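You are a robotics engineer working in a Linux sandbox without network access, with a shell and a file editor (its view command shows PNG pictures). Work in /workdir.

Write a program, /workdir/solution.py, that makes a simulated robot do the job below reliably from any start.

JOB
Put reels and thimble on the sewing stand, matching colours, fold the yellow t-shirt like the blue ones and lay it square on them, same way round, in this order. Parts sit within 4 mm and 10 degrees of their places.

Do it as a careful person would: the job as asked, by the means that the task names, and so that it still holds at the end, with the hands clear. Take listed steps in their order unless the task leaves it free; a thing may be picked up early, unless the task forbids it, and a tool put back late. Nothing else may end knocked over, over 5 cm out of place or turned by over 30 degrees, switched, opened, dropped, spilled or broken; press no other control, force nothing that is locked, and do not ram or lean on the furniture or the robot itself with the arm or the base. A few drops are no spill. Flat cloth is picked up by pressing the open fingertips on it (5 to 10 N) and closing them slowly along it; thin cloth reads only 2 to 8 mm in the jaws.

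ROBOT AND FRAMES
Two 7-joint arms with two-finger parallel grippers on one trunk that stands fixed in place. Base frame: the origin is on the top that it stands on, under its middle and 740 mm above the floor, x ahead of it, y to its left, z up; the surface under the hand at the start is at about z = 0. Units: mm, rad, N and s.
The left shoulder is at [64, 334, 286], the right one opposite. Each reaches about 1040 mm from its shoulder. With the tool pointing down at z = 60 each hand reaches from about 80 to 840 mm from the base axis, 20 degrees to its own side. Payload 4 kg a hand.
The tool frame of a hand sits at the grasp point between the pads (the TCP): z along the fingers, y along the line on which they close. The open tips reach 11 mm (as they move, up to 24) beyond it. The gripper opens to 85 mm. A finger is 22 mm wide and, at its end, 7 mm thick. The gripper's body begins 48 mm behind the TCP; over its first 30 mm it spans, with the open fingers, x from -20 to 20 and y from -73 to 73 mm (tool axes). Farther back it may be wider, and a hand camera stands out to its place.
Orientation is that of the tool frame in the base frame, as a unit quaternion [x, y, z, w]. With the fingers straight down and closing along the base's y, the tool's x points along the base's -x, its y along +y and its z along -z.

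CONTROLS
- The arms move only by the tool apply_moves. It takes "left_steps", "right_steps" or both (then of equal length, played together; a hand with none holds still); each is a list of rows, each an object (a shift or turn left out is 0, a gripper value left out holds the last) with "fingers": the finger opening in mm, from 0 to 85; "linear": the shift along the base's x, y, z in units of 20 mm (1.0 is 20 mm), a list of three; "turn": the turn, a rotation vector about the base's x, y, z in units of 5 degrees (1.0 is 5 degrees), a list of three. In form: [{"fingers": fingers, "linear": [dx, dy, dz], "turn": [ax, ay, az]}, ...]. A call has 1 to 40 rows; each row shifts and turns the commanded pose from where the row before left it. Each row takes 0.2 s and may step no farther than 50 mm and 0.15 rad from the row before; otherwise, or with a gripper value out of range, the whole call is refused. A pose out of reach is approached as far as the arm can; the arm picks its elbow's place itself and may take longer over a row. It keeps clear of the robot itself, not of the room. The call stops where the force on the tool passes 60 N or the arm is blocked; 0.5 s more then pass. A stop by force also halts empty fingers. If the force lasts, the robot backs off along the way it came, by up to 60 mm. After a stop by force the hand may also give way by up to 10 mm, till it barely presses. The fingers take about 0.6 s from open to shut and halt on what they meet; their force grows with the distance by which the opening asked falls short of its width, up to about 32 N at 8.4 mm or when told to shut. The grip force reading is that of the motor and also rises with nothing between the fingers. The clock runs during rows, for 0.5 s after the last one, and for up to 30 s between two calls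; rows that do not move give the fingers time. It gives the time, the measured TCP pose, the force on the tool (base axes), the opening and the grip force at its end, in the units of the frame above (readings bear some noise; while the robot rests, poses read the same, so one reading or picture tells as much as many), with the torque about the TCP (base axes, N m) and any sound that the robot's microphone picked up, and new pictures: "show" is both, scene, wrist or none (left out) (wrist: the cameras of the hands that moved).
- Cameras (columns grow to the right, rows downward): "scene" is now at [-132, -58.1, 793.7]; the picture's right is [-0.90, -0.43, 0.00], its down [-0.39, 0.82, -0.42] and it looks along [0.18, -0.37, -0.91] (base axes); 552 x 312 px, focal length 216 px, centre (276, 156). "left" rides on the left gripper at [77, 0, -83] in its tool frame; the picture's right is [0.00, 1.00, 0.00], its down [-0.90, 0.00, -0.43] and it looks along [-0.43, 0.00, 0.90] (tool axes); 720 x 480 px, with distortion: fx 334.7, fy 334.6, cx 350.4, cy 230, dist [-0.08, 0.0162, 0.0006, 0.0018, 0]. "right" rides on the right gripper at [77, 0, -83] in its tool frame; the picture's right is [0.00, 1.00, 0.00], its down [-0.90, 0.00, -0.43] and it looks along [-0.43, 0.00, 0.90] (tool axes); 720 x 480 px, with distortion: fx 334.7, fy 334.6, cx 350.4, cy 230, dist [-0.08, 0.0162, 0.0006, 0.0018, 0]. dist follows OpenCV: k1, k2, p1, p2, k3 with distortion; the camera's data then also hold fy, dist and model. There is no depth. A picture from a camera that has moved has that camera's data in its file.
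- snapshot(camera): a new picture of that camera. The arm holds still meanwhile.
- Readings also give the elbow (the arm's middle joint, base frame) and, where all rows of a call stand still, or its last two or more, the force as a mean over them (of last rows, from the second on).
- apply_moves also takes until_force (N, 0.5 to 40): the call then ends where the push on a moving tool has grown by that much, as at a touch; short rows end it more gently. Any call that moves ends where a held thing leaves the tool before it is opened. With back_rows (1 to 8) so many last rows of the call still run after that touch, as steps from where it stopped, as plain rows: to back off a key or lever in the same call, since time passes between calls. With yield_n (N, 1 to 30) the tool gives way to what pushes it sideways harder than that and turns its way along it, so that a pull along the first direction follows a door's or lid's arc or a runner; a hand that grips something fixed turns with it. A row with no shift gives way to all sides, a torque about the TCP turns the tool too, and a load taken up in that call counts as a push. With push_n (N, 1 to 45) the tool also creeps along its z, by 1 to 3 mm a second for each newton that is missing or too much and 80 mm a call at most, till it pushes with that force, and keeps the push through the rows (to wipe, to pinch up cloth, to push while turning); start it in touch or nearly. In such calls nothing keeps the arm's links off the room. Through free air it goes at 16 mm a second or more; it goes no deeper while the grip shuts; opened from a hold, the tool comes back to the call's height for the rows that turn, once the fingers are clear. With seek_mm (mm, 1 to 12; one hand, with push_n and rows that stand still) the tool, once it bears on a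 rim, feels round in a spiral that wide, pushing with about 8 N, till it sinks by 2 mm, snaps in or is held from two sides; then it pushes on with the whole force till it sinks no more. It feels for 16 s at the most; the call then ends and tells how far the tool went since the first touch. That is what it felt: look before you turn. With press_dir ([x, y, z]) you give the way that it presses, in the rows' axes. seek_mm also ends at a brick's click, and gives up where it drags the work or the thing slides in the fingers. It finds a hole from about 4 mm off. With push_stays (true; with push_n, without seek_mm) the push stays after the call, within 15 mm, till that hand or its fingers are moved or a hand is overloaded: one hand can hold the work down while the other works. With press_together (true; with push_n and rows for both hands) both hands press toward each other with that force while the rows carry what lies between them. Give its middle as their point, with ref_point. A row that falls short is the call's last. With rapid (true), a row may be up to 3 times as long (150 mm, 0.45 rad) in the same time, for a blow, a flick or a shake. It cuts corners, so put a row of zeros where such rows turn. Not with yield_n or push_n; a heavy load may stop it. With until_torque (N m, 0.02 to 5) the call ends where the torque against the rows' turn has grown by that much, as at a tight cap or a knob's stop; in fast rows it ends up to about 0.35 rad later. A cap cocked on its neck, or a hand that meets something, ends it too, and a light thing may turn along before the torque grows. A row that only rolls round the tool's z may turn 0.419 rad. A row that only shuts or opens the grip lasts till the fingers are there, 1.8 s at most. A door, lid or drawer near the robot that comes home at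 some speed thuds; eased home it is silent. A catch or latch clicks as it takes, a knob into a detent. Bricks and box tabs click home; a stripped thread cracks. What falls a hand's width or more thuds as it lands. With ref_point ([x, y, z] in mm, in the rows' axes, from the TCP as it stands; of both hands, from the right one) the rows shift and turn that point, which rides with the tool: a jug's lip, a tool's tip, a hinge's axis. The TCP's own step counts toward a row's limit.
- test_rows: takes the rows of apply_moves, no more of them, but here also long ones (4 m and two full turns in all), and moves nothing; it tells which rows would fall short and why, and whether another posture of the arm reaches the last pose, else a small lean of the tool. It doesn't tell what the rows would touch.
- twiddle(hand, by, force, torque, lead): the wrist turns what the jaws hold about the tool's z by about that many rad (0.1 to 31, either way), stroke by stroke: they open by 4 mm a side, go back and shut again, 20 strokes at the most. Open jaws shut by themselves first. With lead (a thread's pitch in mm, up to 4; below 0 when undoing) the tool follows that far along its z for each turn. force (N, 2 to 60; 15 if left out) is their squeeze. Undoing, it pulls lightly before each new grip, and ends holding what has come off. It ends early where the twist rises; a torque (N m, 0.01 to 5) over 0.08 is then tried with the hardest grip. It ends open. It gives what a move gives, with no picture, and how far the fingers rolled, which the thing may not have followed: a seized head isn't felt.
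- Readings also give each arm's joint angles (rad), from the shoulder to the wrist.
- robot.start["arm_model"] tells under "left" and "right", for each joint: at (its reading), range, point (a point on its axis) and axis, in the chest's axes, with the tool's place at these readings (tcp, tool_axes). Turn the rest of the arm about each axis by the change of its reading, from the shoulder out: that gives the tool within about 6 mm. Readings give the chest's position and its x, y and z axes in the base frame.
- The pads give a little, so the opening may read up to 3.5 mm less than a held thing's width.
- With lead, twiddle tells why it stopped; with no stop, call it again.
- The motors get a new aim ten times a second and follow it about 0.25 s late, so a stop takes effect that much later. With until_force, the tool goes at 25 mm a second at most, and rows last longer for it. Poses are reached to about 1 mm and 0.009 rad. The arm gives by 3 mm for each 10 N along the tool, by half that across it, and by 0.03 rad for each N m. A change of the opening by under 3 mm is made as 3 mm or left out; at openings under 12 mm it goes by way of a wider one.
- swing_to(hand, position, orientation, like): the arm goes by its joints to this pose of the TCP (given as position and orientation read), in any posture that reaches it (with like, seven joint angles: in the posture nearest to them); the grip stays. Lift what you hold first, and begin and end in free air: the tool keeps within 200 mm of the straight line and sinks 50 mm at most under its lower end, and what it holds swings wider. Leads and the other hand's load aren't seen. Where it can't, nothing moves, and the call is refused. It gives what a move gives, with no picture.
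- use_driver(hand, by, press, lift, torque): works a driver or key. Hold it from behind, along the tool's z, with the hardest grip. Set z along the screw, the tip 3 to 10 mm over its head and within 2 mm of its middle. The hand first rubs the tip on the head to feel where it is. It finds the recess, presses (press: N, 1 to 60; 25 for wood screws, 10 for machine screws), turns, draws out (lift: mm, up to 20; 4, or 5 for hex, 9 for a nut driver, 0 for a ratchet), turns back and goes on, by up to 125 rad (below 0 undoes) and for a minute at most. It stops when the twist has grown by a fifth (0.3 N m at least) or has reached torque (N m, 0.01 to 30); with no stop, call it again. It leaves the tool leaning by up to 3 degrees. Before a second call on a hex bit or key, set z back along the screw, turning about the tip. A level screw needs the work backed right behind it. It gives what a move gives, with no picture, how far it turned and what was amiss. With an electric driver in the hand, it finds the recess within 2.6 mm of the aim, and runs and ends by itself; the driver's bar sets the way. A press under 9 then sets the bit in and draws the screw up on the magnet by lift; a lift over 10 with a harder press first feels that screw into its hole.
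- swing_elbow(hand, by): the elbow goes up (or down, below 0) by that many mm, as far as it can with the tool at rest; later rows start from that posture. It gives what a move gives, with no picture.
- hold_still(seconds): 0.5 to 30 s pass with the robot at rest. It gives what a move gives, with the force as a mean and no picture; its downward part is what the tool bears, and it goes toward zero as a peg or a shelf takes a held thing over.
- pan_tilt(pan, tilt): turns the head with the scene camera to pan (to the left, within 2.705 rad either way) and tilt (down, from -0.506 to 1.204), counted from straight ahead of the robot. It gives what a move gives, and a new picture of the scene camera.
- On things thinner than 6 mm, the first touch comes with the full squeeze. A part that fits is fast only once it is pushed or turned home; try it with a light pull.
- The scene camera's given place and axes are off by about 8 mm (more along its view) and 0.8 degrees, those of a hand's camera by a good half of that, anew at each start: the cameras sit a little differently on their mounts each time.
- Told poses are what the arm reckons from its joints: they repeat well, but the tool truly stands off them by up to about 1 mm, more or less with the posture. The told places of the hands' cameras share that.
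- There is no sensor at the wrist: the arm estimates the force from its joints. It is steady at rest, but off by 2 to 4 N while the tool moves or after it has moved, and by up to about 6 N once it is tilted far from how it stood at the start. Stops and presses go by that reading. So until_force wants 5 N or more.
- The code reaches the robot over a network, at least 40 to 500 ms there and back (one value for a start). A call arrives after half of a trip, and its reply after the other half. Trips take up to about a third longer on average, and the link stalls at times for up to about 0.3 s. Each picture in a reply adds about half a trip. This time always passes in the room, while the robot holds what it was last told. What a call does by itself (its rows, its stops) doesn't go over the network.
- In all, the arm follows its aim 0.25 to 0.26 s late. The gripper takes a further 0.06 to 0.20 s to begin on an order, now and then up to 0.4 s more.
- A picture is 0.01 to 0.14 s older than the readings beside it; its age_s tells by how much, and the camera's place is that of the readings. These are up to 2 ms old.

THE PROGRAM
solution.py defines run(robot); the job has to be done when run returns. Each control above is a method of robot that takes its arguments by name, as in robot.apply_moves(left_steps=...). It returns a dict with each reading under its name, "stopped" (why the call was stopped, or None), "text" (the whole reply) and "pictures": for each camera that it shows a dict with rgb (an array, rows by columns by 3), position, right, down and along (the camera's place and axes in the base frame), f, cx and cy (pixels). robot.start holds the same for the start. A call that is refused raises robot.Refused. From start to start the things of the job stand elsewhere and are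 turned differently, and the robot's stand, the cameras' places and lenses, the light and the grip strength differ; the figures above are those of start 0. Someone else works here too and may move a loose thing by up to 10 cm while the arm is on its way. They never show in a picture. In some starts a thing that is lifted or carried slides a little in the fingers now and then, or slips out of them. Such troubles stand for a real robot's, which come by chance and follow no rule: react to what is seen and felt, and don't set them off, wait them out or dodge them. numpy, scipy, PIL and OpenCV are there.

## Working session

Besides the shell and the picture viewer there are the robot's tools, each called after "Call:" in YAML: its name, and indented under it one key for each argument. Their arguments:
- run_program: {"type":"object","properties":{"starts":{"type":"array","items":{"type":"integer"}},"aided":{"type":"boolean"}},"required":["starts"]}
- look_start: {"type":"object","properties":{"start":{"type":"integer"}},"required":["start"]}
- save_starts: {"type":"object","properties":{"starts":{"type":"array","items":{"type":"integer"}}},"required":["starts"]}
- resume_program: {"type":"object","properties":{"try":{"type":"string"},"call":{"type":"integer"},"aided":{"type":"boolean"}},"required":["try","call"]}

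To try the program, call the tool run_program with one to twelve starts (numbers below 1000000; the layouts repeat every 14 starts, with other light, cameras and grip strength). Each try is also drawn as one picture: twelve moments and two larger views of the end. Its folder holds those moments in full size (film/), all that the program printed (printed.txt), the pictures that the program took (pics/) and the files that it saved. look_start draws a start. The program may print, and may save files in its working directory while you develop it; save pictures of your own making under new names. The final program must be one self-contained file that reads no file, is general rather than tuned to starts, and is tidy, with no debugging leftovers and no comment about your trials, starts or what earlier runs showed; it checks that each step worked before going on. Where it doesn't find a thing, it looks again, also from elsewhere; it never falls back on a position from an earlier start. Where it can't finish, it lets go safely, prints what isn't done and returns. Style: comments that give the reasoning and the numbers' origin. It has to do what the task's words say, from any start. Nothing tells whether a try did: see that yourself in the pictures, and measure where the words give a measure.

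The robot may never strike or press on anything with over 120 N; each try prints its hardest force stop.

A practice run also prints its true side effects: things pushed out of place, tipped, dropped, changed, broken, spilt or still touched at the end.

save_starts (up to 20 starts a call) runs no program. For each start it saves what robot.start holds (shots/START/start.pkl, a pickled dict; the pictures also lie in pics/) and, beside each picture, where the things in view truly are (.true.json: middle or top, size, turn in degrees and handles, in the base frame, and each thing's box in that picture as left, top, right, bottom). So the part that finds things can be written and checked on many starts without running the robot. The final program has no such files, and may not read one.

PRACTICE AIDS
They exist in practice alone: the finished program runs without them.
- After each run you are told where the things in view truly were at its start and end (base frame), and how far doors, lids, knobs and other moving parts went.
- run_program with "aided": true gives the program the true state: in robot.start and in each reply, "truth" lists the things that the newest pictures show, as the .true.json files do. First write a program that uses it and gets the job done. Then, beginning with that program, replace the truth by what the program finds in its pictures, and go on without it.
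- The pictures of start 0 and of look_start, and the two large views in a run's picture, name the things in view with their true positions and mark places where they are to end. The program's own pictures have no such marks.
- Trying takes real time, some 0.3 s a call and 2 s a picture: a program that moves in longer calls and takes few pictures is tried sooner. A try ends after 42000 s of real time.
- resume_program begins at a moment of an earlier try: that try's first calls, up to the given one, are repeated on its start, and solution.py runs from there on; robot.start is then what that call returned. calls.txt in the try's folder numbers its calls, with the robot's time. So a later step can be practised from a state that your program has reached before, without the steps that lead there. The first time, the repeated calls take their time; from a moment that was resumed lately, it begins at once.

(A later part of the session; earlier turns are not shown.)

```bash
cd /workdir && cat src/g_outline.py src/h_pair.py
```

```text
# ---------------------------------------------------------------- seeing the shirts

# A shirt's frame has its origin at the back of the neck, x across and y toward the collar.
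# One side of its outline, measured in pictures: neck, collar, shoulder, sleeve and cuff.
SHOULDER = np.array([(0, 2, 0), (30, 4, 0), (51, 11, 0), (60, 2, 0), (94, -16, 0), (150, -39, 0),
                     (200, -69, 0), (245, -99, 0), (205, -165, 0)], float)
SHIRT_LENGTH, SHIRT_HALF = 405.0, 155.0     # from the neck to the hem, and to the side seam
FOLD_LENGTH, FOLD_HALF = 218.0, 94.0        # the same for a folded blue shirt


def top_edge(left, right):
    """The outline from one shoulder to the other, as far out as these distances from the middle."""
    return np.vstack([SHOULDER[SHOULDER[:, 0] <= left][:0:-1] * (-1, 1, 1), SHOULDER[SHOULDER[:, 0] <= right]])


def on_shoulder(x, inside=0.0):
    return vec(x, np.interp(abs(x), *SHOULDER.T[:2]) - inside, 0)


def folded_edge(length, half):
    return np.array([(half, -25, 0), (half, -length, 0), (-half, -length, 0), (-half, -25, 0)])


COLLAR = top_edge(FOLD_HALF, FOLD_HALF)
FOLDED = np.vstack([COLLAR, folded_edge(FOLD_LENGTH, FOLD_HALF)])


class Patch:
    """The largest piece of cloth of one colour, as it looks from above."""

    def __init__(self, views, middle, kind, z=4.0, half=400):
        self.views, self.plan = views, Plan(views, middle, half, z=z)
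        mask = self.plan.patch(self.plan.kinds & kind > 0)
        self.points = self.plan.points[mask]
        self.area = len(self.points) * self.plan.cell ** 2
        if self.area < 4000:
            raise Trouble("a shirt is not to be seen")
        self.rim = self.plan.contour(mask)
        self.middle = (self.rim.min(0) + self.rim.max(0)) / 2
        cells = np.where(mask, ndimage.distance_transform_edt(mask) - 0.5, 0.5 - ndimage.distance_transform_edt(~mask))
        self.depths = np.float32(cells * self.plan.cell)

    def depth(self, points):
        """How far inside the outline points are."""
        return sample(self.depths, self.plan.cells(points))

    def fit(self, corners, poses, slack):
        """Which share of a clockwise edge lies within about `slack` mm of the outline, and runs along it."""
        points, along = outline(corners, 7, closed=False)
        inner, outer = (self.depth(placed(points + d * np.cross(along, UP), poses)) for d in (3, -3))
        return (np.exp(-((inner + outer) / 2 / slack) ** 2) * np.clip((inner - outer) / 6, 0, 1) ** 2).mean(-1)

    def match(self, corners, slack):
        """The shirt's frame in which a part of its outline fits best, and how well."""
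        poses = np.array([(*p[:2], yaw) for p in self.rim[::len(self.rim) // 300 + 1] for yaw in np.arange(0, 6.28, 0.08)])
        fits = [self.refit(corners, pose, slack) for pose in peaks(poses, self.fit(corners, poses, 2 * slack), 0.05, 25)[:4]]
        return max(fits, key=lambda fit: fit[1])

    def refit(self, corners, pose, slack):
        return climb(lambda poses: self.fit(corners, poses, slack), pose, (10, 10, 0.08))

    def neckline(self, pose):
        """How dark a line runs 22 to 58 mm under the neck: the front has its collar there, the back is plain."""
        points = placed(combinations(np.arange(-28, 29), np.arange(-64, -15), [self.plan.z]).reshape(57, -1, 3), pose)
        view, = nearest_views(self.views, points.mean((0, 1)))
        light = cv2.GaussianBlur(sample(view.colour, view.project(points))[..., 2], (0, 0), 0.6, sigmaY=3)
        valleys = np.minimum(light[:, :-10], light[:, 10:]) - light[:, 5:-5]
        return np.median(valleys.max(1))


# ---------------------------------------------------------------- cloth in two hands

# Both hands, as the ends of a level line: they are `half` mm to either side of (x, y, z) and
# face along `angle`, with the fingertips trailing by `lean`.  Beyond 90 degrees the arms cross.
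Line = namedtuple("Line", "x y z angle half lean")
LEVEL = (25, 1, 3)      # firmness that keeps both fingertips equally high
LOOSE = (1, 1, 3)


def ends(lines, hand):
    x, y, z, angle, half, _ = np.moveaxis(np.asarray(lines, float), -1, 0)
    return np.stack([x - SIDE[hand] * half * np.sin(angle), y + SIDE[hand] * half * np.cos(angle), z], -1)


def line_through(left, right):
    return Line(*(left + right) / 2, wrap(bearing(left - right) - np.pi / 2), norm(left - right) / 2, 0)


def laid_out(path, sites):
    """The lines of a path (rows: ahead, z, half, lean) at sites (x, y, angle, 1 forward or -1 backward)."""
    x, y, angle, way = np.moveaxis(np.asarray(sites, float), -1, 0)[..., None]
    ahead, z, half, lean = np.transpose(path)
    return np.stack(np.broadcast_arrays(x + way * ahead * np.cos(angle), y + way * ahead * np.sin(angle),
                                        z, angle, half, way * lean), -1)


class Pair:
    """Pinches cloth and carries it in both hands."""

    def __init__(self, scene):
        self.body, self.table = scene.body, scene.table
        self.yaws = dict.fromkeys(HANDS, 0.0)   # where each hand's camera is, counted from the line's angle

    def line(self):
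        return line_through(*(self.body.position(h, BITE) for h in HANDS))

    def holds(self, hand):
        return 0.6 < self.body.opening(hand) < 22

    def keys(self, lines, yaws=None, fingers=None, firm=LOOSE):
        return {h: [Key(ends(line, h), turn(UP, line[3]) @ turn(Y, line[5]) @ leaning(yaw), fingers, firm, BITE)
                    for line in lines] for h, yaw in (yaws or self.yaws).items()}

    def sweep(self, first, last):
        """Lines from one to another, bowed out so that hands and hanging cloth pass in front of mast and feet."""
        first, last = vec(*first), vec(*last)
        count = int(max(abs(last[3] - first[3]) / 0.5, norm(last[:2] - first[:2]) / 110)) + 1
        lines, posts = np.linspace(first, last, count + 1)[1:], np.array(self.body.room.fixed)[:, :2]
        for line in lines[:-1]:
            while norm(np.linspace(ends(line, "left"), ends(line, "right"), 7)[:, None, :2] - posts).min() < 160:
                line[0] += 10
        return list(lines)

    # ---- planning

    def awkward(self, lines):
        """A quick measure of how hard some lines are to reach, good enough to rank thousands of sites."""
        cost = np.maximum(np.abs(lines[..., 3]) - 1.2, 0) ** 2
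        for hand, arm in self.body.arm.items():
            points = ends(lines, hand)
            near, far = norm(points[..., :2] - arm.shoulder[:2]), norm(points + 150 * UP - arm.shoulder)
            cost += (np.maximum(270 - near, 0) / 130) ** 2 + (np.maximum(far - 750, 0) / 200) ** 4
            cost += (np.maximum(80 - self.body.room.gap(points + 110 * UP), 0) / 50) ** 2
            cost += (np.maximum(150 - points[..., 0], 0) / 30) ** 2  # in front of mast and feet
        return cost.sum(-1)

    def sites(self, path, shape, ways=(1, -1), angles=np.linspace(-0.6, 0.6, 9)):
        """The best sites at which to lay cloth, each with its cost.  The rows of `shape` give, for some
        distances ahead, the cloth's half width and how far it may hang over the table's edge there."""
        ahead, halves, spares = np.transpose(shape)
        cloth = np.array([(a, s * np.interp(a, ahead, halves), 0) for s in np.linspace(-1, 1, 9)
                          for a in np.linspace(ahead[0], ahead[-1], 6)])
        floor = Plan([], self.table.middle, 900, cell=10.0, z=PILE_HEIGHT)
        gap = self.body.room.gap(floor.points)
        crowding = np.float32((np.maximum(20 - gap, 0) / 25) ** 2 + (np.maximum(110 - gap, 0) / 600) ** 2)
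        trials = np.array([(*spot, way) for spot in self.table.spots(20, angles, margin=70) for way in ways])
        costs = self.awkward(laid_out(path, trials))
        trials, costs = (a[np.argsort(costs)[:len(costs) // 3]] for a in (trials, costs))
        points = placed(cloth, trials[:, :3] + np.outer(trials[:, 3] < 0, np.pi * UP))
        over = np.maximum(15 - self.table.inside(points) - self.table.RIM, 0) / np.interp(cloth[:, 0], ahead, 20 + 2 * spares)
        costs += (sample(crowding, floor.cells(points)) + over ** 2).sum(1)
        return [(costs[k], trials[k]) for k in np.argsort(costs)[:2]]

    def route(self, take, middle, start):
        """Lines that peel cloth up toward its middle and carry it, hanging, to where its laying starts."""
        x, y = (middle[:2] + take[:2]) / 2
        top = take._replace(x=max(x, take.x), y=y, z=start[2] + 25, half=start[4])
        return [top._replace(x=x, z=130), top, *self.sweep(top, start)]

    def choose(self, options, middle, twist):
        """The easiest of some (cost, line to pinch, lines to lay); the fingers close at `twist` to the line."""
        def hand_cost(hand, yaw, lines):
            found = [self.body.posture(hand, key, rounds=5) for key in self.keys(lines, {hand: yaw})[hand]]
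            wrists = np.array([q[6] for q, _ in found])
            return sum(cost for _, cost in found) + ((wrists / 4) ** 4).sum() + 50 * (np.abs(np.diff(wrists)).max() > 3)

        plans = []
        for cost, take, lay in options:
            lines = [take, *self.route(take, middle, lay[0]), *lay[1:]]
            hands = {h: cheapest((hand_cost(h, yaw, lines), yaw) for yaw in (twist, twist - np.pi)) for h in HANDS}
            yaws = {h: yaw for h, (_, yaw) in hands.items()}
            cost += sum(c for c, _ in hands.values()) + self.awkward(np.array([take, lay[-1]])) + 0.3 * abs(take.angle - lay[0][3])
            plans.append((cost + self.body.effort(self.keys(lines[:-1:2] + lines[-1:], yaws)), yaws, take, lay))
            log('   OPTION', round(cost, 2), round(plans[-1][0], 2), vec(*take), lay[-1], vec(*yaws.values()))
        _, self.yaws, take, lay = cheapest(plans)
        return take, lay

    # ---- moving

    def pinch(self, grips):
        """Sets the open fingertips on cloth that lies at each key's height, and shuts them."""
        body = self.body
        body.move({h: [key._replace(p=key.p + z * UP) for z in (110, 30)] for h, key in grips.items()})
        # The lowest corner of the shut fingers is to graze what lies under the cloth.
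        lows = {h: body.position(h, TIP - 0.5)[2] - 11 * abs(body.axes(h)[2, 0]) for h in grips}
        body.shift({h: (key.p[2] - lows[h]) * UP for h, key in grips.items()}, step=10)
        body.grip(grips, 0)
        if not all(self.holds(h) for h in grips):
            self.let_go(grips)
            raise Trouble("the fingers shut on nothing")

    def take(self, line, opening):
        """Pinches with both hands at the ends of a line."""
        here, grips = self.line(), {h: keys[0] for h, keys in self.keys([line], fingers=opening, firm=LEVEL).items()}
        way = self.sweep(here._replace(half=max(here.half, 150)), line._replace(z=line.z + 200, half=max(line.half, 150)))
        self.body.move({h: [key._replace(p=ends(over, h), firm=LOOSE) for over in way[len(way) // 2 - 1:]]
                        for h, key in grips.items()})
        self.pinch(grips)

    def lay(self, route, lines):
        """Carries the cloth along a route and lays it down."""
        self.body.move(self.keys(route))
        self.body.call("hold_still", seconds=0.5)  # the swing dies down
        PEEK('hang')
        self.body.move(self.keys(lines[1:]), step=28)
        PEEK('laid')
        self.let_go(HANDS)

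    def let_go(self, hands, opening=30):
        self.body.grip(hands, opening)
        self.body.move({h: Key(self.body.position(h, -50) + 30 * UP) for h in hands}, step=28)
```

```bash
cd /workdir && cat src/i_shirt.py exp/c1.py src/z_dev.py
```

```text
# ---------------------------------------------------------------- folding

PRM = dict(hold=135, slack=8, lean=0.4, twist=0.0, open=45, low=60, lean2=0.4, near=115)


class Folding:
    """Spreads the yellow shirt, folds its hem under and folds its sides under while laying it on the pile."""

    def __init__(self, scene):
        self.scene, self.body, self.pair = scene, scene.body, Pair(scene)
        self.spot, self.pile, self.lane = None, None, None

    # ---- looking

    def roughly(self, name):
        if name not in self.body.room.things:
            self.scene.note_cloth(self.scene.survey())
        if name not in self.body.room.things:
            raise Trouble(f"the {name} is not to be seen")
        return at(np.mean(self.body.room.things.pop(name), 0))

    def find_pile(self):
        spot = at(self.roughly("pile"), PILE_HEIGHT)
        patch = Patch([self.scene.look_at(spot, 0.0, 400, aims=(0.2, 0.2))], spot, BLUE, PILE_HEIGHT - 4, 260)
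        self.pile, score = patch.match(FOLDED, 4)
        log('   PILE', self.pile * (1, 1, 57.3), round(score, 2))
        self.note_pile()

    def note_pile(self):
        spots = placed(combinations((-62, 0, 62), (-25, -78, -132, -185), [0]), self.pile)
        self.body.room.things["pile"] = [(x, y, 38, PILE_HEIGHT + 3) for x, y, _ in spots]

    def look(self):
        for _ in range(3):
            spot, self.spot = self.roughly("shirt") if self.spot is None else self.spot, None
            patch = Patch(self.scene.overlook(spot), spot, YELLOW)
            self.spot = patch.middle
            if norm(patch.middle - spot) < 70:
                break
        return patch

    # ---- spreading

    def find_lane(self):
        path = [(0, 0, 220, 0), (0, 0, 0, 0), (0, 500, -180, 0)]
        self.lane = at(self.pair.sites(path, [(-90, 230, 0), (90, 230, 0)], (1,), (0,))[0][1])

    def grab(self, patch):
        """Takes the shirt anywhere, in one hand."""
        body = self.body
        spots = patch.points[::7]
        room = np.minimum(patch.depth(spots), 30) + 0.3 * np.minimum(body.room.gap(spots), 130)
        spot = spots[np.argmax(room - 0.02 * norm(spots - self.lane))]
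        options = [(grip_cost(body, h, key) + 0.02 * norm(turn_between(body.axes(h), key.R)), h, key) for h in HANDS
                   for key in [Key(at(spot, 50), leaning(yaw), 45, LEVEL, BITE) for yaw in YAWS[::4]]]
        _, hand, key = cheapest(options)
        body.make_way(hand, [key])
        body.travel(hand, key._replace(p=at(spot, 160)), key)
        body.shift({hand: -50 * UP}, step=5, until_force=6)
        body.grip([hand], 0)
        if not self.pair.holds(hand):
            self.pair.let_go([hand])
            raise Trouble("the fingers shut on nothing")
        return hand

    def trail(self, hand, length):
        """Lets the shirt hang from one hand and draws it along the lane; the other hand takes its far end."""
        body, other = self.body, OTHER[hand]

        def keys(*rows):
            return [Key(at(self.lane + SIDE[hand] * along * Y, z), DOWN, fingers, LOOSE, BITE) for along, z, fingers in rows]

        body.move({hand: keys((40, length - 170, None)), other: keys((-200, 240, None))})
        reply = body.move({hand: keys((-200, length + 30, None), (40, length - 110, None), (270, 170, None)),
                           other: keys((-450, 330, 85), (-300, 280, 85), (-120, 220, 85))}, show="wrist")
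        points = Patch([self.scene.eyes.view(other, reply["pictures"][other])], self.lane, YELLOW).points
        away = norm(points - at(body.position(hand))) * ((points - body.position(hand))[:, 1] * SIDE[hand] < 0)
        end = at(points[away > away.max() - 8].mean(0))
        inward = unit(at(body.position(hand) - end))
        self.pair.pinch({other: Key(end + 5 * inward, leaning(bearing(inward) - SIDE[hand] * np.pi / 2), 30, LEVEL, BITE)})
        return other

    def stretch(self):
        """Pulls the hands apart till the cloth between them is taut; gives its length."""
        body, pair = self.body, self.pair
        pair.yaws = dict.fromkeys(HANDS, 0.0)
        half = pair.line().half - 5
        body.move(pair.keys([Line(*self.lane[:2], 330, 0, half, 0)]))
        body.shift({h: SIDE[h] * max(280 - half, 1) * Y for h in HANDS}, step=4, until_force=6)
        return 2 * pair.line().half

    def spread(self, hand):
        """Lays the shirt down from a hold along its diagonal, which shows the collar and one sleeve."""
        hand = self.trail(hand, 330)
        for _ in range(3):
            hand = self.trail(hand, 500)
            length = self.stretch()
            log('   LENGTH', round(length))
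            if length > 500:
                break
        half = length / 2 - 8
        shape = [(-300, 140, 0), (-60, 250, 10), (0, 260, 70)]
        options = []
        for drag in (70, 10):
            path = [(-320 - drag, 360, half, 0), (-200 - drag, 230, half, 0), (0, 25, half, 0.2)]
            options += [(cost - drag / 100, laid_out(path, site)) for cost, site in self.pair.sites(path, shape)]
        lines = cheapest((cost + self.body.effort(self.pair.keys(lines)), lines) for cost, lines in options)[1]
        self.spot = at(0.4 * lines[0] + 0.6 * lines[-1])
        self.pair.lay(self.pair.sweep(self.pair.line(), lines[0]), lines)

    # ---- folding

    def halve(self, pose, face, reaches, hem):
        """Hangs the shirt from its shoulders and lays it down hem first, then back over the hem, front up."""
        spots = placed([on_shoulder(x, 8) for x in reaches], pose)
        half, options = norm(spots[0] - spots[1]) / 2, []
        y = on_shoulder(half, 8)[1]
        hang, loose = SHIRT_LENGTH + y, half - PRM['slack']
        fold = (hem - SHIRT_LENGTH + 6) / 2
        path = [(hem + 40, hang + 30, loose, 0), (hem - 40, hang - 28, loose, 0), (hem - 184, hang - 103, loose, 0), (fold - 3, y - fold + 12, loose, 0),
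                ((fold + y) / 2, 0.75 * (y - fold), loose, PRM['lean'] / 2), (y, 20, half - 2, PRM['lean'])]
        shape = [(fold, 165, 0), (-120, 220, 10), (-35, 160, 0), (10, 100, 0)]
        for take in (line_through(*spots), line_through(*spots[::-1])):
            way = face * np.sign(toward(take.angle) @ toward(pose[2] + np.pi / 2))
            options += [(cost, take, laid_out(path, site)) for cost, site in self.pair.sites(path, shape, (way,))]
        self.fold(pose, options, np.pi / 2, 30)

    def finish(self, pose, length):
        """Lifts the halved shirt along the line of one side fold and lays it on the pile, both sides under."""
        options, top = [], on_shoulder(FOLD_HALF, 14)[1]
        middle = placed((0, (top - length + 14) / 2 + (length - FOLD_LENGTH) / 2, 0), self.pile)
        half = (top + length - 14) / 2
        path = np.array([(70, 370, half - 5, 0), (-35, 250, half - 5, 0), (-92, 188, half - 5, 0), (-40, 140, half - 5, 0),
                         (40, PRM['low'], half - 3, PRM['lean2'] * 0.7), (FOLD_HALF, 20, half, PRM['lean2'])]) + (0, PILE_HEIGHT, 0, 0)
        for side, order in combinations((1, -1), (1, -1)):
            spots = placed([(side * FOLD_HALF, top, 0), (side * FOLD_HALF, 14 - length, 0)][::int(order)], pose)
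            site = (*middle[:2], wrap(self.pile[2] + np.pi * (order < 0)), side * order)
            options.append((0, line_through(*spots), laid_out(path, site)))
        self.fold(pose, options, PRM['twist'], PRM['open'])

    def fold(self, pose, options, twist, opening):
        middle = placed((0, -110, 0), pose)
        take, lines = self.pair.choose(options, middle, twist)
        self.pair.take(take, opening)
        self.spot = at(lines[2] + lines[-1]) / 2
        self.pair.lay(self.pair.route(take, middle, lines[0]), lines)

def run(robot):
    global EYES
    LIMIT[0] = 3000
    n = int(os.getcwd().split('start')[-1]); k = STARTS.index(n)
    sc = Scene(Spy(robot)); b = sc.body; EYES = sc.eyes
    sw = Sewing(sc, sc.explore()); out = [sw.run()]
    b.room.things['sewing'] = [(*sw.stand.middle[:2], 72, 90)]
    F = Folding(sc)
    def look(tag):
        SPY.tag = tag; p = F.look(); SPY.tag = ''; SPY.shirt(); return p
    try:
        SPY.tag = 'pile'; F.find_pile(); patch = look('heap'); F.find_lane()
        for _ in range(2):
            F.spread(F.grab(patch)); patch = look('diag')
            (pose, score), side = max(((patch.match(top_edge(*(94, 245)[::s]), 6), s) for s in (1, -1)), key=lambda f: f[0][1])
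            neck = patch.neckline(pose); out.append((round(float(score), 2), round(float(neck), 3))); log('   MATCH', pose, score, neck)
            if score > 0.6: break
        else: return
        PRM.update(slack=(4, 15)[k % 2], lean=(0, 0.4)[k // 2 % 2])
        F.halve(pose, 1 if neck > 0.065 else -1, (-side * 112, side * 135), -110); patch = look('lay1')
        pose, score = patch.match(top_edge(150, 150), 6); neck = patch.neckline(pose); out.append((round(float(score), 2), round(float(neck), 3)))
        if norm(pose[:2] - SPY.shirt()['neck'][:2]) > 40: out.append('mismatch'); return
        PRM.update(slack=(15, 4)[k % 2], lean=(0.4, 0)[k // 2 % 2]); hold = (115, 135, 155)[k % 3]
        F.halve(pose, 1, (-hold, hold), -19); patch = look('lay2')
        t = SPY.shirt(); K = np.array(t['own_corners']); d = K[1] - K[0]; u = unit(at(np.cross(UP, d))); u *= np.sign(u @ (vec(*t['neck']) - patch.middle))
        pose, score = patch.refit(top_edge(60, 60), vec(*t['neck'][:2], bearing(u) - np.pi / 2), 4); pose[2] = bearing(u) - np.pi / 2
        Q = (patch.rim - at(pose)) @ turn(UP, pose[2]); Q = Q[(np.abs(Q[:, 0]) < 100) & (Q[:, 1] < -110)]; a, length = np.polyfit(Q[:, 0], -Q[:, 1], 1); pose[2] -= a
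        out.append((round(float(score), 2), round(length), round(a, 2)))
        PRM.update(twist=(0, np.pi / 2)[k % 2], open=(45, 36)[k % 2], low=(60, 85)[k // 2 % 2], lean2=(0, 0.4, 0.4)[k // 4])
        F.finish(pose, length); SPY.tag = 'end'
        c = placed((0, -103, 55), F.pile); sc.look_at(c, 0, 330, aims=(.2, .2)); SPY.shirt(); SPY.tag = 'aside'; sc.look_at(c, 0.7, 330)
    except (TimeUp, Trouble) as e: out.append(repr(e)[:150])
    finally: print(k, round(SPY.t), round(time.time() - T0), *out)
STARTS = [13, 2, 6, 9, 27, 16, 20, 23, 41, 30, 0, 8]


# ================= development only
import os, time, json, builtins, pickle, traceback
np.set_printoptions(precision=1, suppress=True, linewidth=160)
_LOG = []
def log(*a):
    if not os.path.exists('.link'): return builtins.print(*a)
    if not _LOG: _LOG.append(open('log.txt', 'w'))
    builtins.print(*a, file=_LOG[0], flush=True)
T0 = time.time(); LIMIT = [1e9]
class TimeUp(BaseException): pass
class Spy:
    def __init__(s, robot):
        s._r = robot; s.start = robot.start; s.Refused = robot.Refused; s.n = 0; s.k = 0; s.truth = {}; s.t = robot.start.get('time_s', 0); s.tag = ''; s.st = {}
        if 'left_position' not in s.start: s.start = dict(s.start, **{k: v for k, v in robot.hold_still(seconds=0.5).items() if k != 'pictures'})
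        if 'arm_model' not in s.start: s.start = dict(s.start, arm_model=ARM_MODEL)
        s.note(s.start); globals()['SPY'] = s
    def note(s, r):
        s.st.update({k: v for k, v in r.items() if k.startswith(('left_', 'right_', 'head'))})
        for t in r.get('truth', []):
            if t['name'] == 'folded blue t-shirt' and t['centre'][2] < 20: continue
            s.truth[t['name']] = t
    def shirt(s):
        t = s.truth.get('yellow t-shirt')
        if t: log('   SHIRT', np.int_(t['own_corners']).tolist(), np.int_(t['neck']).tolist(), t['lies_open'], t['top_z'])
        return t
    def __getattr__(s, name):
        def f(**kw):
            t = time.time(); s.n += 1
            if t - T0 > LIMIT[0]: raise TimeUp()
            try: r = getattr(s._r, name)(**kw)
            except s.Refused as e:
                log(f'#{s.n} {name} REFUSED', e); raise
            s.note(r); who = [f.name for f in traceback.extract_stack()[:-1] if f.name not in ('call', 'play', 'move', 'shift', 'grip', 'snap', 'travel', 'look', '<listcomp>', '<dictcomp>', '<lambda>')][-1]
            hs = [h for h in HANDS if h + '_steps' in kw or kw.get('hand') == h]
            extra = [l[:170] for l in r['text'].split('\n') if not l.startswith(('time_s', 'left_', 'right_', 'chest', 'head', 'taken', 'stopped')) and 'joints allow' not in l]
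            if 'time_s' in r:
                n = len(kw.get(hs[0] + '_steps', [])) if hs else ''
                log(f"#{s.n} {who}{'' if name == 'apply_moves' else ':' + name} {n} t{r['time_s']:.0f} +{r['time_s'] - s.t:.1f} r{time.time() - t:.0f}",
                    *[f"{h[0]}:{np.round(r[h + '_position']).astype(int).tolist()} w{r[h + '_grip_width']} F{r[h + '_ft_force']} q{np.round(r[h + '_joint angles'], 1).tolist()}".replace(', ', ',') for h in hs],
                    (r['stopped'] or '').replace('the force on the tool changed by as much as was asked', 'TOUCH').split('; the commanded')[0][:150], extra or '')
                s.t = r['time_s']
            for cam, pic in r['pictures'].items():
                s.k += 1; nm = f'v{s.k:03d}_{cam}_{s.tag or who}'
                cv2.imwrite(nm + '.png', pic['rgb'][..., ::-1]); log(f'#{s.n} pic', nm)
                json.dump(dict(cam={k: (v.tolist() if hasattr(v, 'tolist') else v) for k, v in pic.items() if k != 'rgb'}, truth=s.truth, call=s.n, st=s.st, **({'fix': {h: EYES.fix[h].tolist() for h in HANDS}} if 'EYES' in globals() else {})), open(nm + '.json', 'w'))
            return r
        return f
ARM_MODEL = {'left': {'at': [0.83671, 0.64839, 0.11659, 0.72867, -0.07138, 1.76732, 2.38377], 'range': [[-3.05433, 3.05433], [-2.19911, 2.19911], [-3.05433, 3.05433], [0.03491, 2.53073], [-3.05433, 3.05433], [-2.04204, 2.04204], [-3.05433, 3.05433]], 'point': [[60.0, 330.0, -128.3], [64.0, 333.6, 0.0], [153.8, 243.5, 167.7], [234.6, 144.5, 335.0], [378.8, -0.6, 375.2], [454.2, -72.2, 395.9], [454.1, -72.3, 228.4]], 'axis': [[0.0, 0.0, -1.0], [0.7425, 0.6699, 0.0], [0.4045, -0.4484, 0.7971], [0.6754, 0.7341, 0.0702], [0.7124, -0.6741, 0.1952], [0.6872, 0.7264, 0.0002], [0.0001, 0.0002, -1.0]], 'slides': [False, False, False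, False, False, False, False], 'tcp': [454.1, -72.2, 86.4], 'tool_axes': [[-1.0, -0.0001, -0.0001], [-0.0001, 1.0, 0.0002], [0.0001, 0.0002, -1.0]]}, 'right': {'at': [-1.35577, 0.4105, 0.31556, 1.40848, -0.12531, 1.34355, -1.46398], 'range': [[-3.05433, 3.05433], [-2.19911, 2.19911], [-3.05433, 3.05433], [0.03491, 2.53073], [-3.05433, 3.05433], [-2.04204, 2.04204], [-3.05433, 3.05433]], 'point': [[60.0, -330.0, -128.3], [54.7, -331.1, 0.0], [66.4, -414.5, 192.9], [90.6, -497.0, 385.1], [75.7, -699.4, 337.1], [65.1, -802.1, 313.2], [64.9, -801.9, 145.7]], 'axis': [[0.0, 0.0, 1.0], [0.977, 0.2133, 0.0], [-0.0851, 0.3899, -0.9169], [0.9895, -0.0752, -0.1238], [0.1019, 0.9688, 0.2261], [0.9946, -0.1041, -0.0022], [0.0021, -0.001, 1.0]], 'slides': [False, False, False, False, False, False, False], 'tcp': [64.6, -801.8, 3.7], 'tool_axes': [[-1.0, -0.0025, 0.0021], [-0.0025, 1.0, 0.001], [-0.0021, 0.001, -1.0]]}}
def PEEK(tag):
    if os.path.exists('.link'):
        old, SPY.tag = SPY.tag, tag; SPY.snapshot(camera='scene'); SPY.tag = old; SPY.shirt()
```

```bash
cd /workdir && cat src/c_camera.py src/e_scene.py
```

```text
# ---------------------------------------------------------------- cameras

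# What a pixel shows, as bits so that a test can allow several; 0 is a hidden pixel.
GREY, DARK, WOOD, BROWN, RED, GREEN, BLUE, YELLOW = (1 << k for k in range(8))
ANY = 255


def kinds(colour):
    """Sorts colours by limits that lie midway between those of the things of the job."""
    red, green, light = np.moveaxis(colour, -1, 0)
    woody = (red > 0.09) & (red + green > 0.24)
    yellow = (green - 1.5 * red > 0.24) & (red > -0.05) & (green > 0.3)  # cloth and brass: less red than wood
    return np.uint8(np.select(
        [green < -0.22, red - green > 0.3, yellow, (red < -0.12) & (green > 0.02),
         woody & (light > -0.25), woody, light < -0.6],
        [BLUE, RED, YELLOW, GREEN, WOOD, BROWN, DARK], GREY))


def sample(image, uv):
    """Bilinear samples of a picture at an array of (column, row) pairs."""
    grid = np.float32(uv).reshape(len(uv), -1, 2)
    values = cv2.remap(image, grid, None, cv2.INTER_LINEAR, borderMode=cv2.BORDER_REPLICATE)
    return values.reshape(uv.shape[:-1] + image.shape[2:])


def outline(corners, spacing, closed=True):
    """Evenly spread points along a polygon, and the direction of the edge at each."""
    corners = np.asarray(corners, float)
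    points, directions = [], []
    for a, b in zip(corners, np.roll(corners, -1, 0) if closed else corners[1:]):
        count = max(int(round(norm(b - a) / spacing)), 1)
        points += [a + (b - a) * (k + 0.5) / count for k in range(count)]
        directions += [unit(b - a)] * count
    return np.array(points), np.array(directions)


class View:
    """A picture with its camera's pose and lens."""

    def __init__(self, picture):
        self.rgb = np.float32(picture["rgb"])
        self.eye = vec(*picture["position"])
        self.R = Rot.from_matrix(np.array([picture[k] for k in ("right", "down", "along")]).T).as_matrix()
        self.focal = vec(picture["f"], picture.get("fy", picture["f"]))
        self.centre = vec(picture["cx"], picture["cy"])
        self.dist = vec(*picture.get("dist", [0] * 5))
        # Colours are kept as log(R/G), log(G/B) and log brightness, each taken
        # against the picture's grey parts: that removes colour cast and exposure.
        logs = np.log(cv2.GaussianBlur(self.rgb, (0, 0), 0.8) + 4)
        self.colour = np.dstack([logs[..., 0] - logs[..., 1], logs[..., 1] - logs[..., 2], logs.max(2)])
        some = self.colour[::4, ::4].reshape(-1, 3)
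        grey = some[(np.abs(some[:, :2]).max(1) < 0.25) & (some[:, 2] > np.percentile(some[:, 2], 30))]
        self.colour -= np.median(grey, 0) if len(grey) > 200 else np.float32([0, 0, 4.9])
        self.kinds = np.pad(kinds(self.colour)[3:-3, 3:-3], 3)

    def corrected(self, fix):
        """The same picture from a camera that is shifted by fix[:3] and turned by fix[3:] in its own axes."""
        view = copy(self)
        view.eye = self.eye + self.R @ fix[:3]
        view.R = self.R @ Rot.from_rotvec(fix[3:]).as_matrix()
        return view

    def _bend(self, xy):
        k1, k2, p1, p2, k3 = self.dist
        x, y = xy[..., 0], xy[..., 1]
        r = np.minimum(x * x + y * y, 4)  # the polynomial only holds inside the picture
        radial = r * (k1 + r * (k2 + r * k3))
        return np.stack([x * radial + 2 * p1 * x * y + p2 * (r + 2 * x * x),
                         y * radial + 2 * p2 * x * y + p1 * (r + 2 * y * y)], -1)

    def project(self, points):
        local = (points - self.eye) @ self.R
        xy = np.clip(local[..., :2] / np.maximum(local[..., 2:], 1e-3), -8, 8)
        return (xy + self._bend(xy)) * self.focal + self.centre

    def rays(self, uv):
        xy = bent = (np.asarray(uv, float) - self.centre) / self.focal
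        for _ in range(6):
            xy = bent - self._bend(xy)
        return unit(np.concatenate([xy, np.ones_like(xy[..., :1])], -1) @ self.R.T)

    def ground(self, uv, z=0.0):
        """The points at height z that these pixels show."""
        rays = self.rays(uv)
        return self.eye + rays * (z - self.eye[2]) / np.minimum(rays[..., 2:], -0.05)

    def shows(self, uv):
        """The kind of each pixel."""
        height, width = self.kinds.shape
        return self.kinds[np.clip(np.int32(uv[..., 1] + 0.5), 0, height - 1),
                          np.clip(np.int32(uv[..., 0] + 0.5), 0, width - 1)]

    def cover(self, corners):
        """Hides what lies behind a convex thing."""
        ahead = corners[(corners - self.eye) @ self.R[:, 2] > 5]
        if len(ahead) > 2:
            cv2.fillConvexPoly(self.kinds, cv2.convexHull(np.int32(self.project(ahead))), 0)

    def hide(self, centres, radii):
        """Hides what lies behind a chain of balls."""
        depth = (centres - self.eye) @ self.R[:, 2]
        ring = np.array([toward(a) for a in np.arange(0, 6.2, 0.5)])
        for k in range(len(centres) - 1):
            if depth[k:k + 2].min() > 40:
                rims = [c + r * ring @ tool_axes(c - self.eye, self.R[:, 0]).T
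                        for c, r in zip(centres[k:k + 2], radii[k:k + 2])]
                self.cover(np.vstack(rims))


# A hand camera is off by about 4.5 mm and 0.45 degrees (data sheet).
MOUNT_ERROR = vec(4.5, 4.5, 6, 0.008, 0.008, 0.008)
# Edges of one wide-open finger in the tool frame, each running so that the lighter
# side is on the same hand.  The finger is 22 mm wide and 7 mm thick, stands
# 42.5 mm off the axis and ends 11 mm beyond the TCP.  The first three edges frame
# its light flank beside 2 mm of rubber; the others are the rubber's outline.
PAD_EDGES = (((10.3, 49.8, -0.6), (10.3, 49.8, -24.6)), ((10.3, 49, -25.6), (10.3, 45, -25.6)),
             ((10.3, 44.55, -24.6), (10.3, 44.55, 7.4)),
             ((6.3, 42.5, 10.4), (-6.7, 42.5, 10.4)), ((-11, 42.7, 4.4), (-11, 42.7, -24.6)))


def mount_fix(view, light, tcp, R):
    """How a hand camera truly sits, from where the dark pads are in `light`, its mean log picture."""
    share = np.linspace(0, 1, 10)[:, None]
    edges = np.array([vec(*a) + share * (vec(*b) - a) for a, b in PAD_EDGES])
    pads = [tcp + (edges * (1, side, 1)) @ R.T for side in (1, -1)]
    fix = np.zeros(6)
    for span, step in ((42, 1.0), (4, 0.25), (1.5, 0.125)):
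        shifts = np.mgrid[-span:span + step:step, -span:span + step:step].reshape(2, -1).T[:, None]
        found = []
        for side, pad in zip((1, -1), pads):
            uv = view.corrected(fix).project(pad)
            outward = (side * unit(np.gradient(uv, axis=1))[..., ::-1] * (-1, 1)).reshape(-1, 2)
            spots = uv.reshape(-1, 2) + shifts
            contrast = sample(light, spots + 1.2 * outward) - sample(light, spots - 1.2 * outward)
            best = (contrast / np.sqrt(np.abs(contrast) + 0.05)).sum(1).argmax()
            found.append(spots[best].mean(0))

        def misfit(x):
            shown = [view.corrected(x * MOUNT_ERROR).project(pad).mean((0, 1)) for pad in pads]
            return np.append((np.array(shown) - found) / 0.4, x)

        fix = least_squares(misfit, fix / MOUNT_ERROR).x * MOUNT_ERROR
    return fix


class Eyes:
    """Takes pictures, corrects the hand cameras' poses and masks the robot itself."""

    def __init__(self, body):
        self.body = body
        self.lights = {h: [] for h in HANDS}
        self.fix = {h: np.zeros(6) for h in HANDS}
        self.leaflet = np.zeros((0, 3))
        for hand in HANDS:
            self.view(hand, body.state["pictures"][hand])

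    def look(self, camera):
        return self.view(camera, self.body.call("snapshot", camera=camera)["pictures"][camera])

    def view(self, camera, picture):
        body, view = self.body, View(picture)
        if camera in HANDS:
            tcp, R, half = body.position(camera), body.axes(camera), body.opening(camera) / 2
            if half > 42 and len(self.lights[camera]) < 6:
                # In the mean of several pictures the background blurs and the pads stay sharp.
                self.lights[camera].append(view.colour[..., 2])
                self.fix[camera] = mount_fix(view, np.mean(self.lights[camera], 0), tcp, R)
            view = view.corrected(self.fix[camera])
            for side in (1, -1):
                finger = np.array([(0, half + 4, finger_reach(2 * half) - 6), (0, half + 7, -22),
                                   (0, half + 10, -40), (0, 50, -70), (0, 0, -75)])
                view.hide(tcp + (finger * (1, side, 1)) @ R.T, (13, 15, 20, 30, 36))
            view.kinds[430:] = 0
        for hand, arm in body.arm.items():
            balls = body.balls(hand)
            chain = [0, 3, 6] if hand == camera else [0, 3, 6, 8, 12, 15, 13, 14, 16, 17]
            view.hide(np.vstack([at(arm.shoulder, 30), arm.shoulder, balls[chain]]),
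                      np.append((50, 55), arm.radius[chain] + 12))
        view.hide(np.array([(25, 0, 40), (20, 0, 110), (0, 0, 200), (0, 0, 450), (0, 0, 650)]), (62, 58, 34, 34, 34))
        view.cover(self.leaflet)
        return view


class Plan:
    """A view from straight above, put together from pictures, of what lies at one height."""

    def __init__(self, views, middle, half, cell=2.0, z=4.0):
        self.cell, self.z = cell, z
        self.corner = middle[:2] - half
        counts = np.int_(2 * np.broadcast_to(half, 2) / cell)
        self.points = self.world(np.mgrid[:counts[0], :counts[1]].T)
        self.colour = np.zeros(self.points.shape, np.float32)
        best = np.zeros(self.points.shape[:2])
        for view in views:
            uv = view.project(self.points)
            sharpness = view.focal[0] * (view.eye[2] - z) ** 2 / norm(self.points - view.eye) ** 3
            sharpness *= view.shows(uv) > 0
            self.colour[sharpness > best] = sample(view.colour, uv)[sharpness > best]
            best = np.maximum(best, sharpness)
        self.kinds = kinds(self.colour) * (best > 0)

    def world(self, cells):
        xy = self.corner + self.cell * np.asarray(cells, float)
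        return np.concatenate([xy, np.full_like(xy[..., :1], self.z)], -1)

    def cells(self, points):
        return (points[..., :2] - self.corner) / self.cell

    def patch(self, mask):
        """The largest connected part of a mask, without holes."""
        labels, count = ndimage.label(ndimage.binary_opening(mask))
        if not count:
            return labels > 0
        return ndimage.binary_fill_holes(labels == np.bincount(labels[labels > 0]).argmax())

    def contour(self, mask):
        found = cv2.findContours(np.uint8(mask), cv2.RETR_EXTERNAL, cv2.CHAIN_APPROX_NONE)[0]
        return self.world(max(found, key=len)[:, 0])


# ---------------------------------------------------------------- the survey

YAWS = np.arange(16) * np.pi / 8
DOWN = tool_axes(-UP, X)
CAMERA = vec(77, 0, -83)    # a hand camera's place in its tool frame


def leaning(yaw, lean=0.0):
    """Fingers down with the camera toward `yaw`; a lean swings the fingers to the camera's side and lifts it."""
    return turn(UP, yaw) @ turn(Y, -lean) @ DOWN


def viewpoint(spot, R, angle, distance, fingers=None):
    """The hand's place from which its camera sees a spot this far off the fingers' direction."""
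    return Key(spot - R @ (CAMERA + distance * vec(-np.sin(angle), 0, np.cos(angle))), R, fingers)


def cheapest(options):
    return min(options, key=lambda option: option[0])


def grip_cost(body, hand, key):
    """How awkward a grip is for the arm, and for the open fingers between other things."""
    q, cost = body.posture(hand, key, rounds=6)
    pads = key.p + np.outer((0.5, -0.5), (key.fingers + 8) * key.R[:, 1])
    return cost + 0.01 * q[6] ** 2 + 0.005 * (np.maximum(22 - body.room.gap(pads), 0) ** 2).sum()


class Scene:
    """The robot with what it knows of the top and the larger things on it."""

    def __init__(self, robot):
        self.body = Body(robot)
        self.eyes = Eyes(self.body)
        self.table = None

    def explore(self):
        """Finds the top with the head alone, so that the hands know where they may go to look closer."""
        room = self.body.room
        sweep = [self.eyes.view("scene", self.body.call("pan_tilt", pan=pan, tilt=1.15)["pictures"]["scene"])
                 for pan in (-1.1, 1.1, 0)]
        self.table = Table(sweep)
        room.low, room.high = self.table.walls
        views = self.survey()
        self.table = Table(sweep + views)
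        room.low, room.high = self.table.walls
        leaflet = find_leaflet(sweep + views, self.table)
        if leaflet is not None:
            # Its print shows a stand and reels, so it is masked in every picture.
            self.eyes.leaflet = placed(LEAFLET_BULK, leaflet)
            rows = ((25, 30, 75), (75, 35, 170), (150, 50, 270))  # from the foot: distance, radius, height
            room.things["leaflet"] = [(*placed((along, back, 0), leaflet)[:2], radius, height)
                                      for back, radius, height in rows for along in range(-180, 181, 45)]
            for view in views:
                view.cover(self.eyes.leaflet)
        self.note_cloth(views)
        return views

    def survey(self, variant=0):
        """Pictures of the whole top from four places along it; each variant looks from other sides."""
        (_, right), (front, left) = self.table.edges
        x = np.clip(front - 110, 330, 400) - (0, 50, 50, -60)[variant % 4]
        stations = np.linspace(left - 190, right + 190, 4)
        views = []
        for ys in (stations[1::2], stations[::2]):
            yaw = (0, 1.1, -1.1, 0)[variant % 4]
            lean = 0.45 - np.arctan2(x + CAMERA[0] - self.table.middle[0], 500) if yaw == 0 else 0.15
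            reply = self.body.move({h: Key(vec(x, y, 420), leaning(yaw, lean), 85) for h, y in zip(HANDS, ys)},
                                   show="wrist")
            views += [self.eyes.view(h, reply["pictures"][h]) for h in HANDS]
        return views

    def note_cloth(self, views):
        """Tells the planner where the shirts lie."""
        plan = Plan(views, self.table.middle, np.ptp(self.table.edges, axis=0) / 2, cell=6.0, z=20.0)
        for name, kind, height in (("pile", BLUE, 45), ("shirt", YELLOW, 65)):
            patch = plan.patch(plan.kinds == kind)
            if patch.any():
                rim = plan.contour(patch)[::4]
                self.body.room.things[name] = [(*(p + 12 * unit(rim.mean(0) - p))[:2], 15, height) for p in rim]

    def open_spot(self, hand, near):
        """A place on the bare top, in easy reach of a hand and not far from a point."""
        spots = self.table.spots(20)
        free = np.minimum(self.body.room.gap(spots), self.table.inside(spots) + 30)
        stretch = np.abs(norm(spots - at(self.body.arm[hand].shoulder)) - 420)
        return spots[np.argmin(0.3 * stretch + 0.05 * norm(spots - near) - np.minimum(free, 110))]

    def look_from(self, hand, *keys):
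        return self.eyes.view(hand, self.body.travel(hand, *keys, show="wrist")["pictures"][hand])

    def look_at(self, spot, slant, distance, sides=YAWS, aims=(0.45, 0.15)):
        """A picture of a spot, `slant` rad off the vertical, from as near to one of some sides as an arm can."""
        options = []
        for hand in sorted(HANDS, key=lambda h: norm(self.body.arm[h].shoulder - spot)):
            if not options or cheapest(options)[0] > 0.6:
                for yaw in sides[0] + YAWS[::2]:
                    for R, angle in zip((leaning(yaw, aims[0] - slant), leaning(yaw + np.pi, aims[1] + slant)), aims):
                        key = viewpoint(spot, R, angle, distance, 85)
                        cost = grip_cost(self.body, hand, key) + 0.5 * np.abs(wrap(yaw - vec(*sides))).min() ** 2
                        options.append((cost + 0.02 * norm(turn_between(self.body.axes(hand), R)), hand, key))
        _, hand, key = cheapest(options)
        self.body.make_way(hand, [key])
        return self.look_from(hand, key)

    def overlook(self, spot):
        """A picture from each hand; together they show at least 36 by 66 cm about a spot."""
        body, keys = self.body, {}
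        for hand in HANDS:
            views = [viewpoint(at(spot) + SIDE[hand] * 140 * Y, leaning(-SIDE[hand] * yaw, 0.2), 0.2, 450, 85)
                     for yaw in YAWS[:9:2]]
            keys[hand] = min(views, key=lambda key: grip_cost(body, hand, key)
                             + 0.03 * norm(turn_between(body.axes(hand), key.R)))
        reply = body.move(keys, show="wrist")
        return [self.eyes.view(h, reply["pictures"][h]) for h in HANDS]
```

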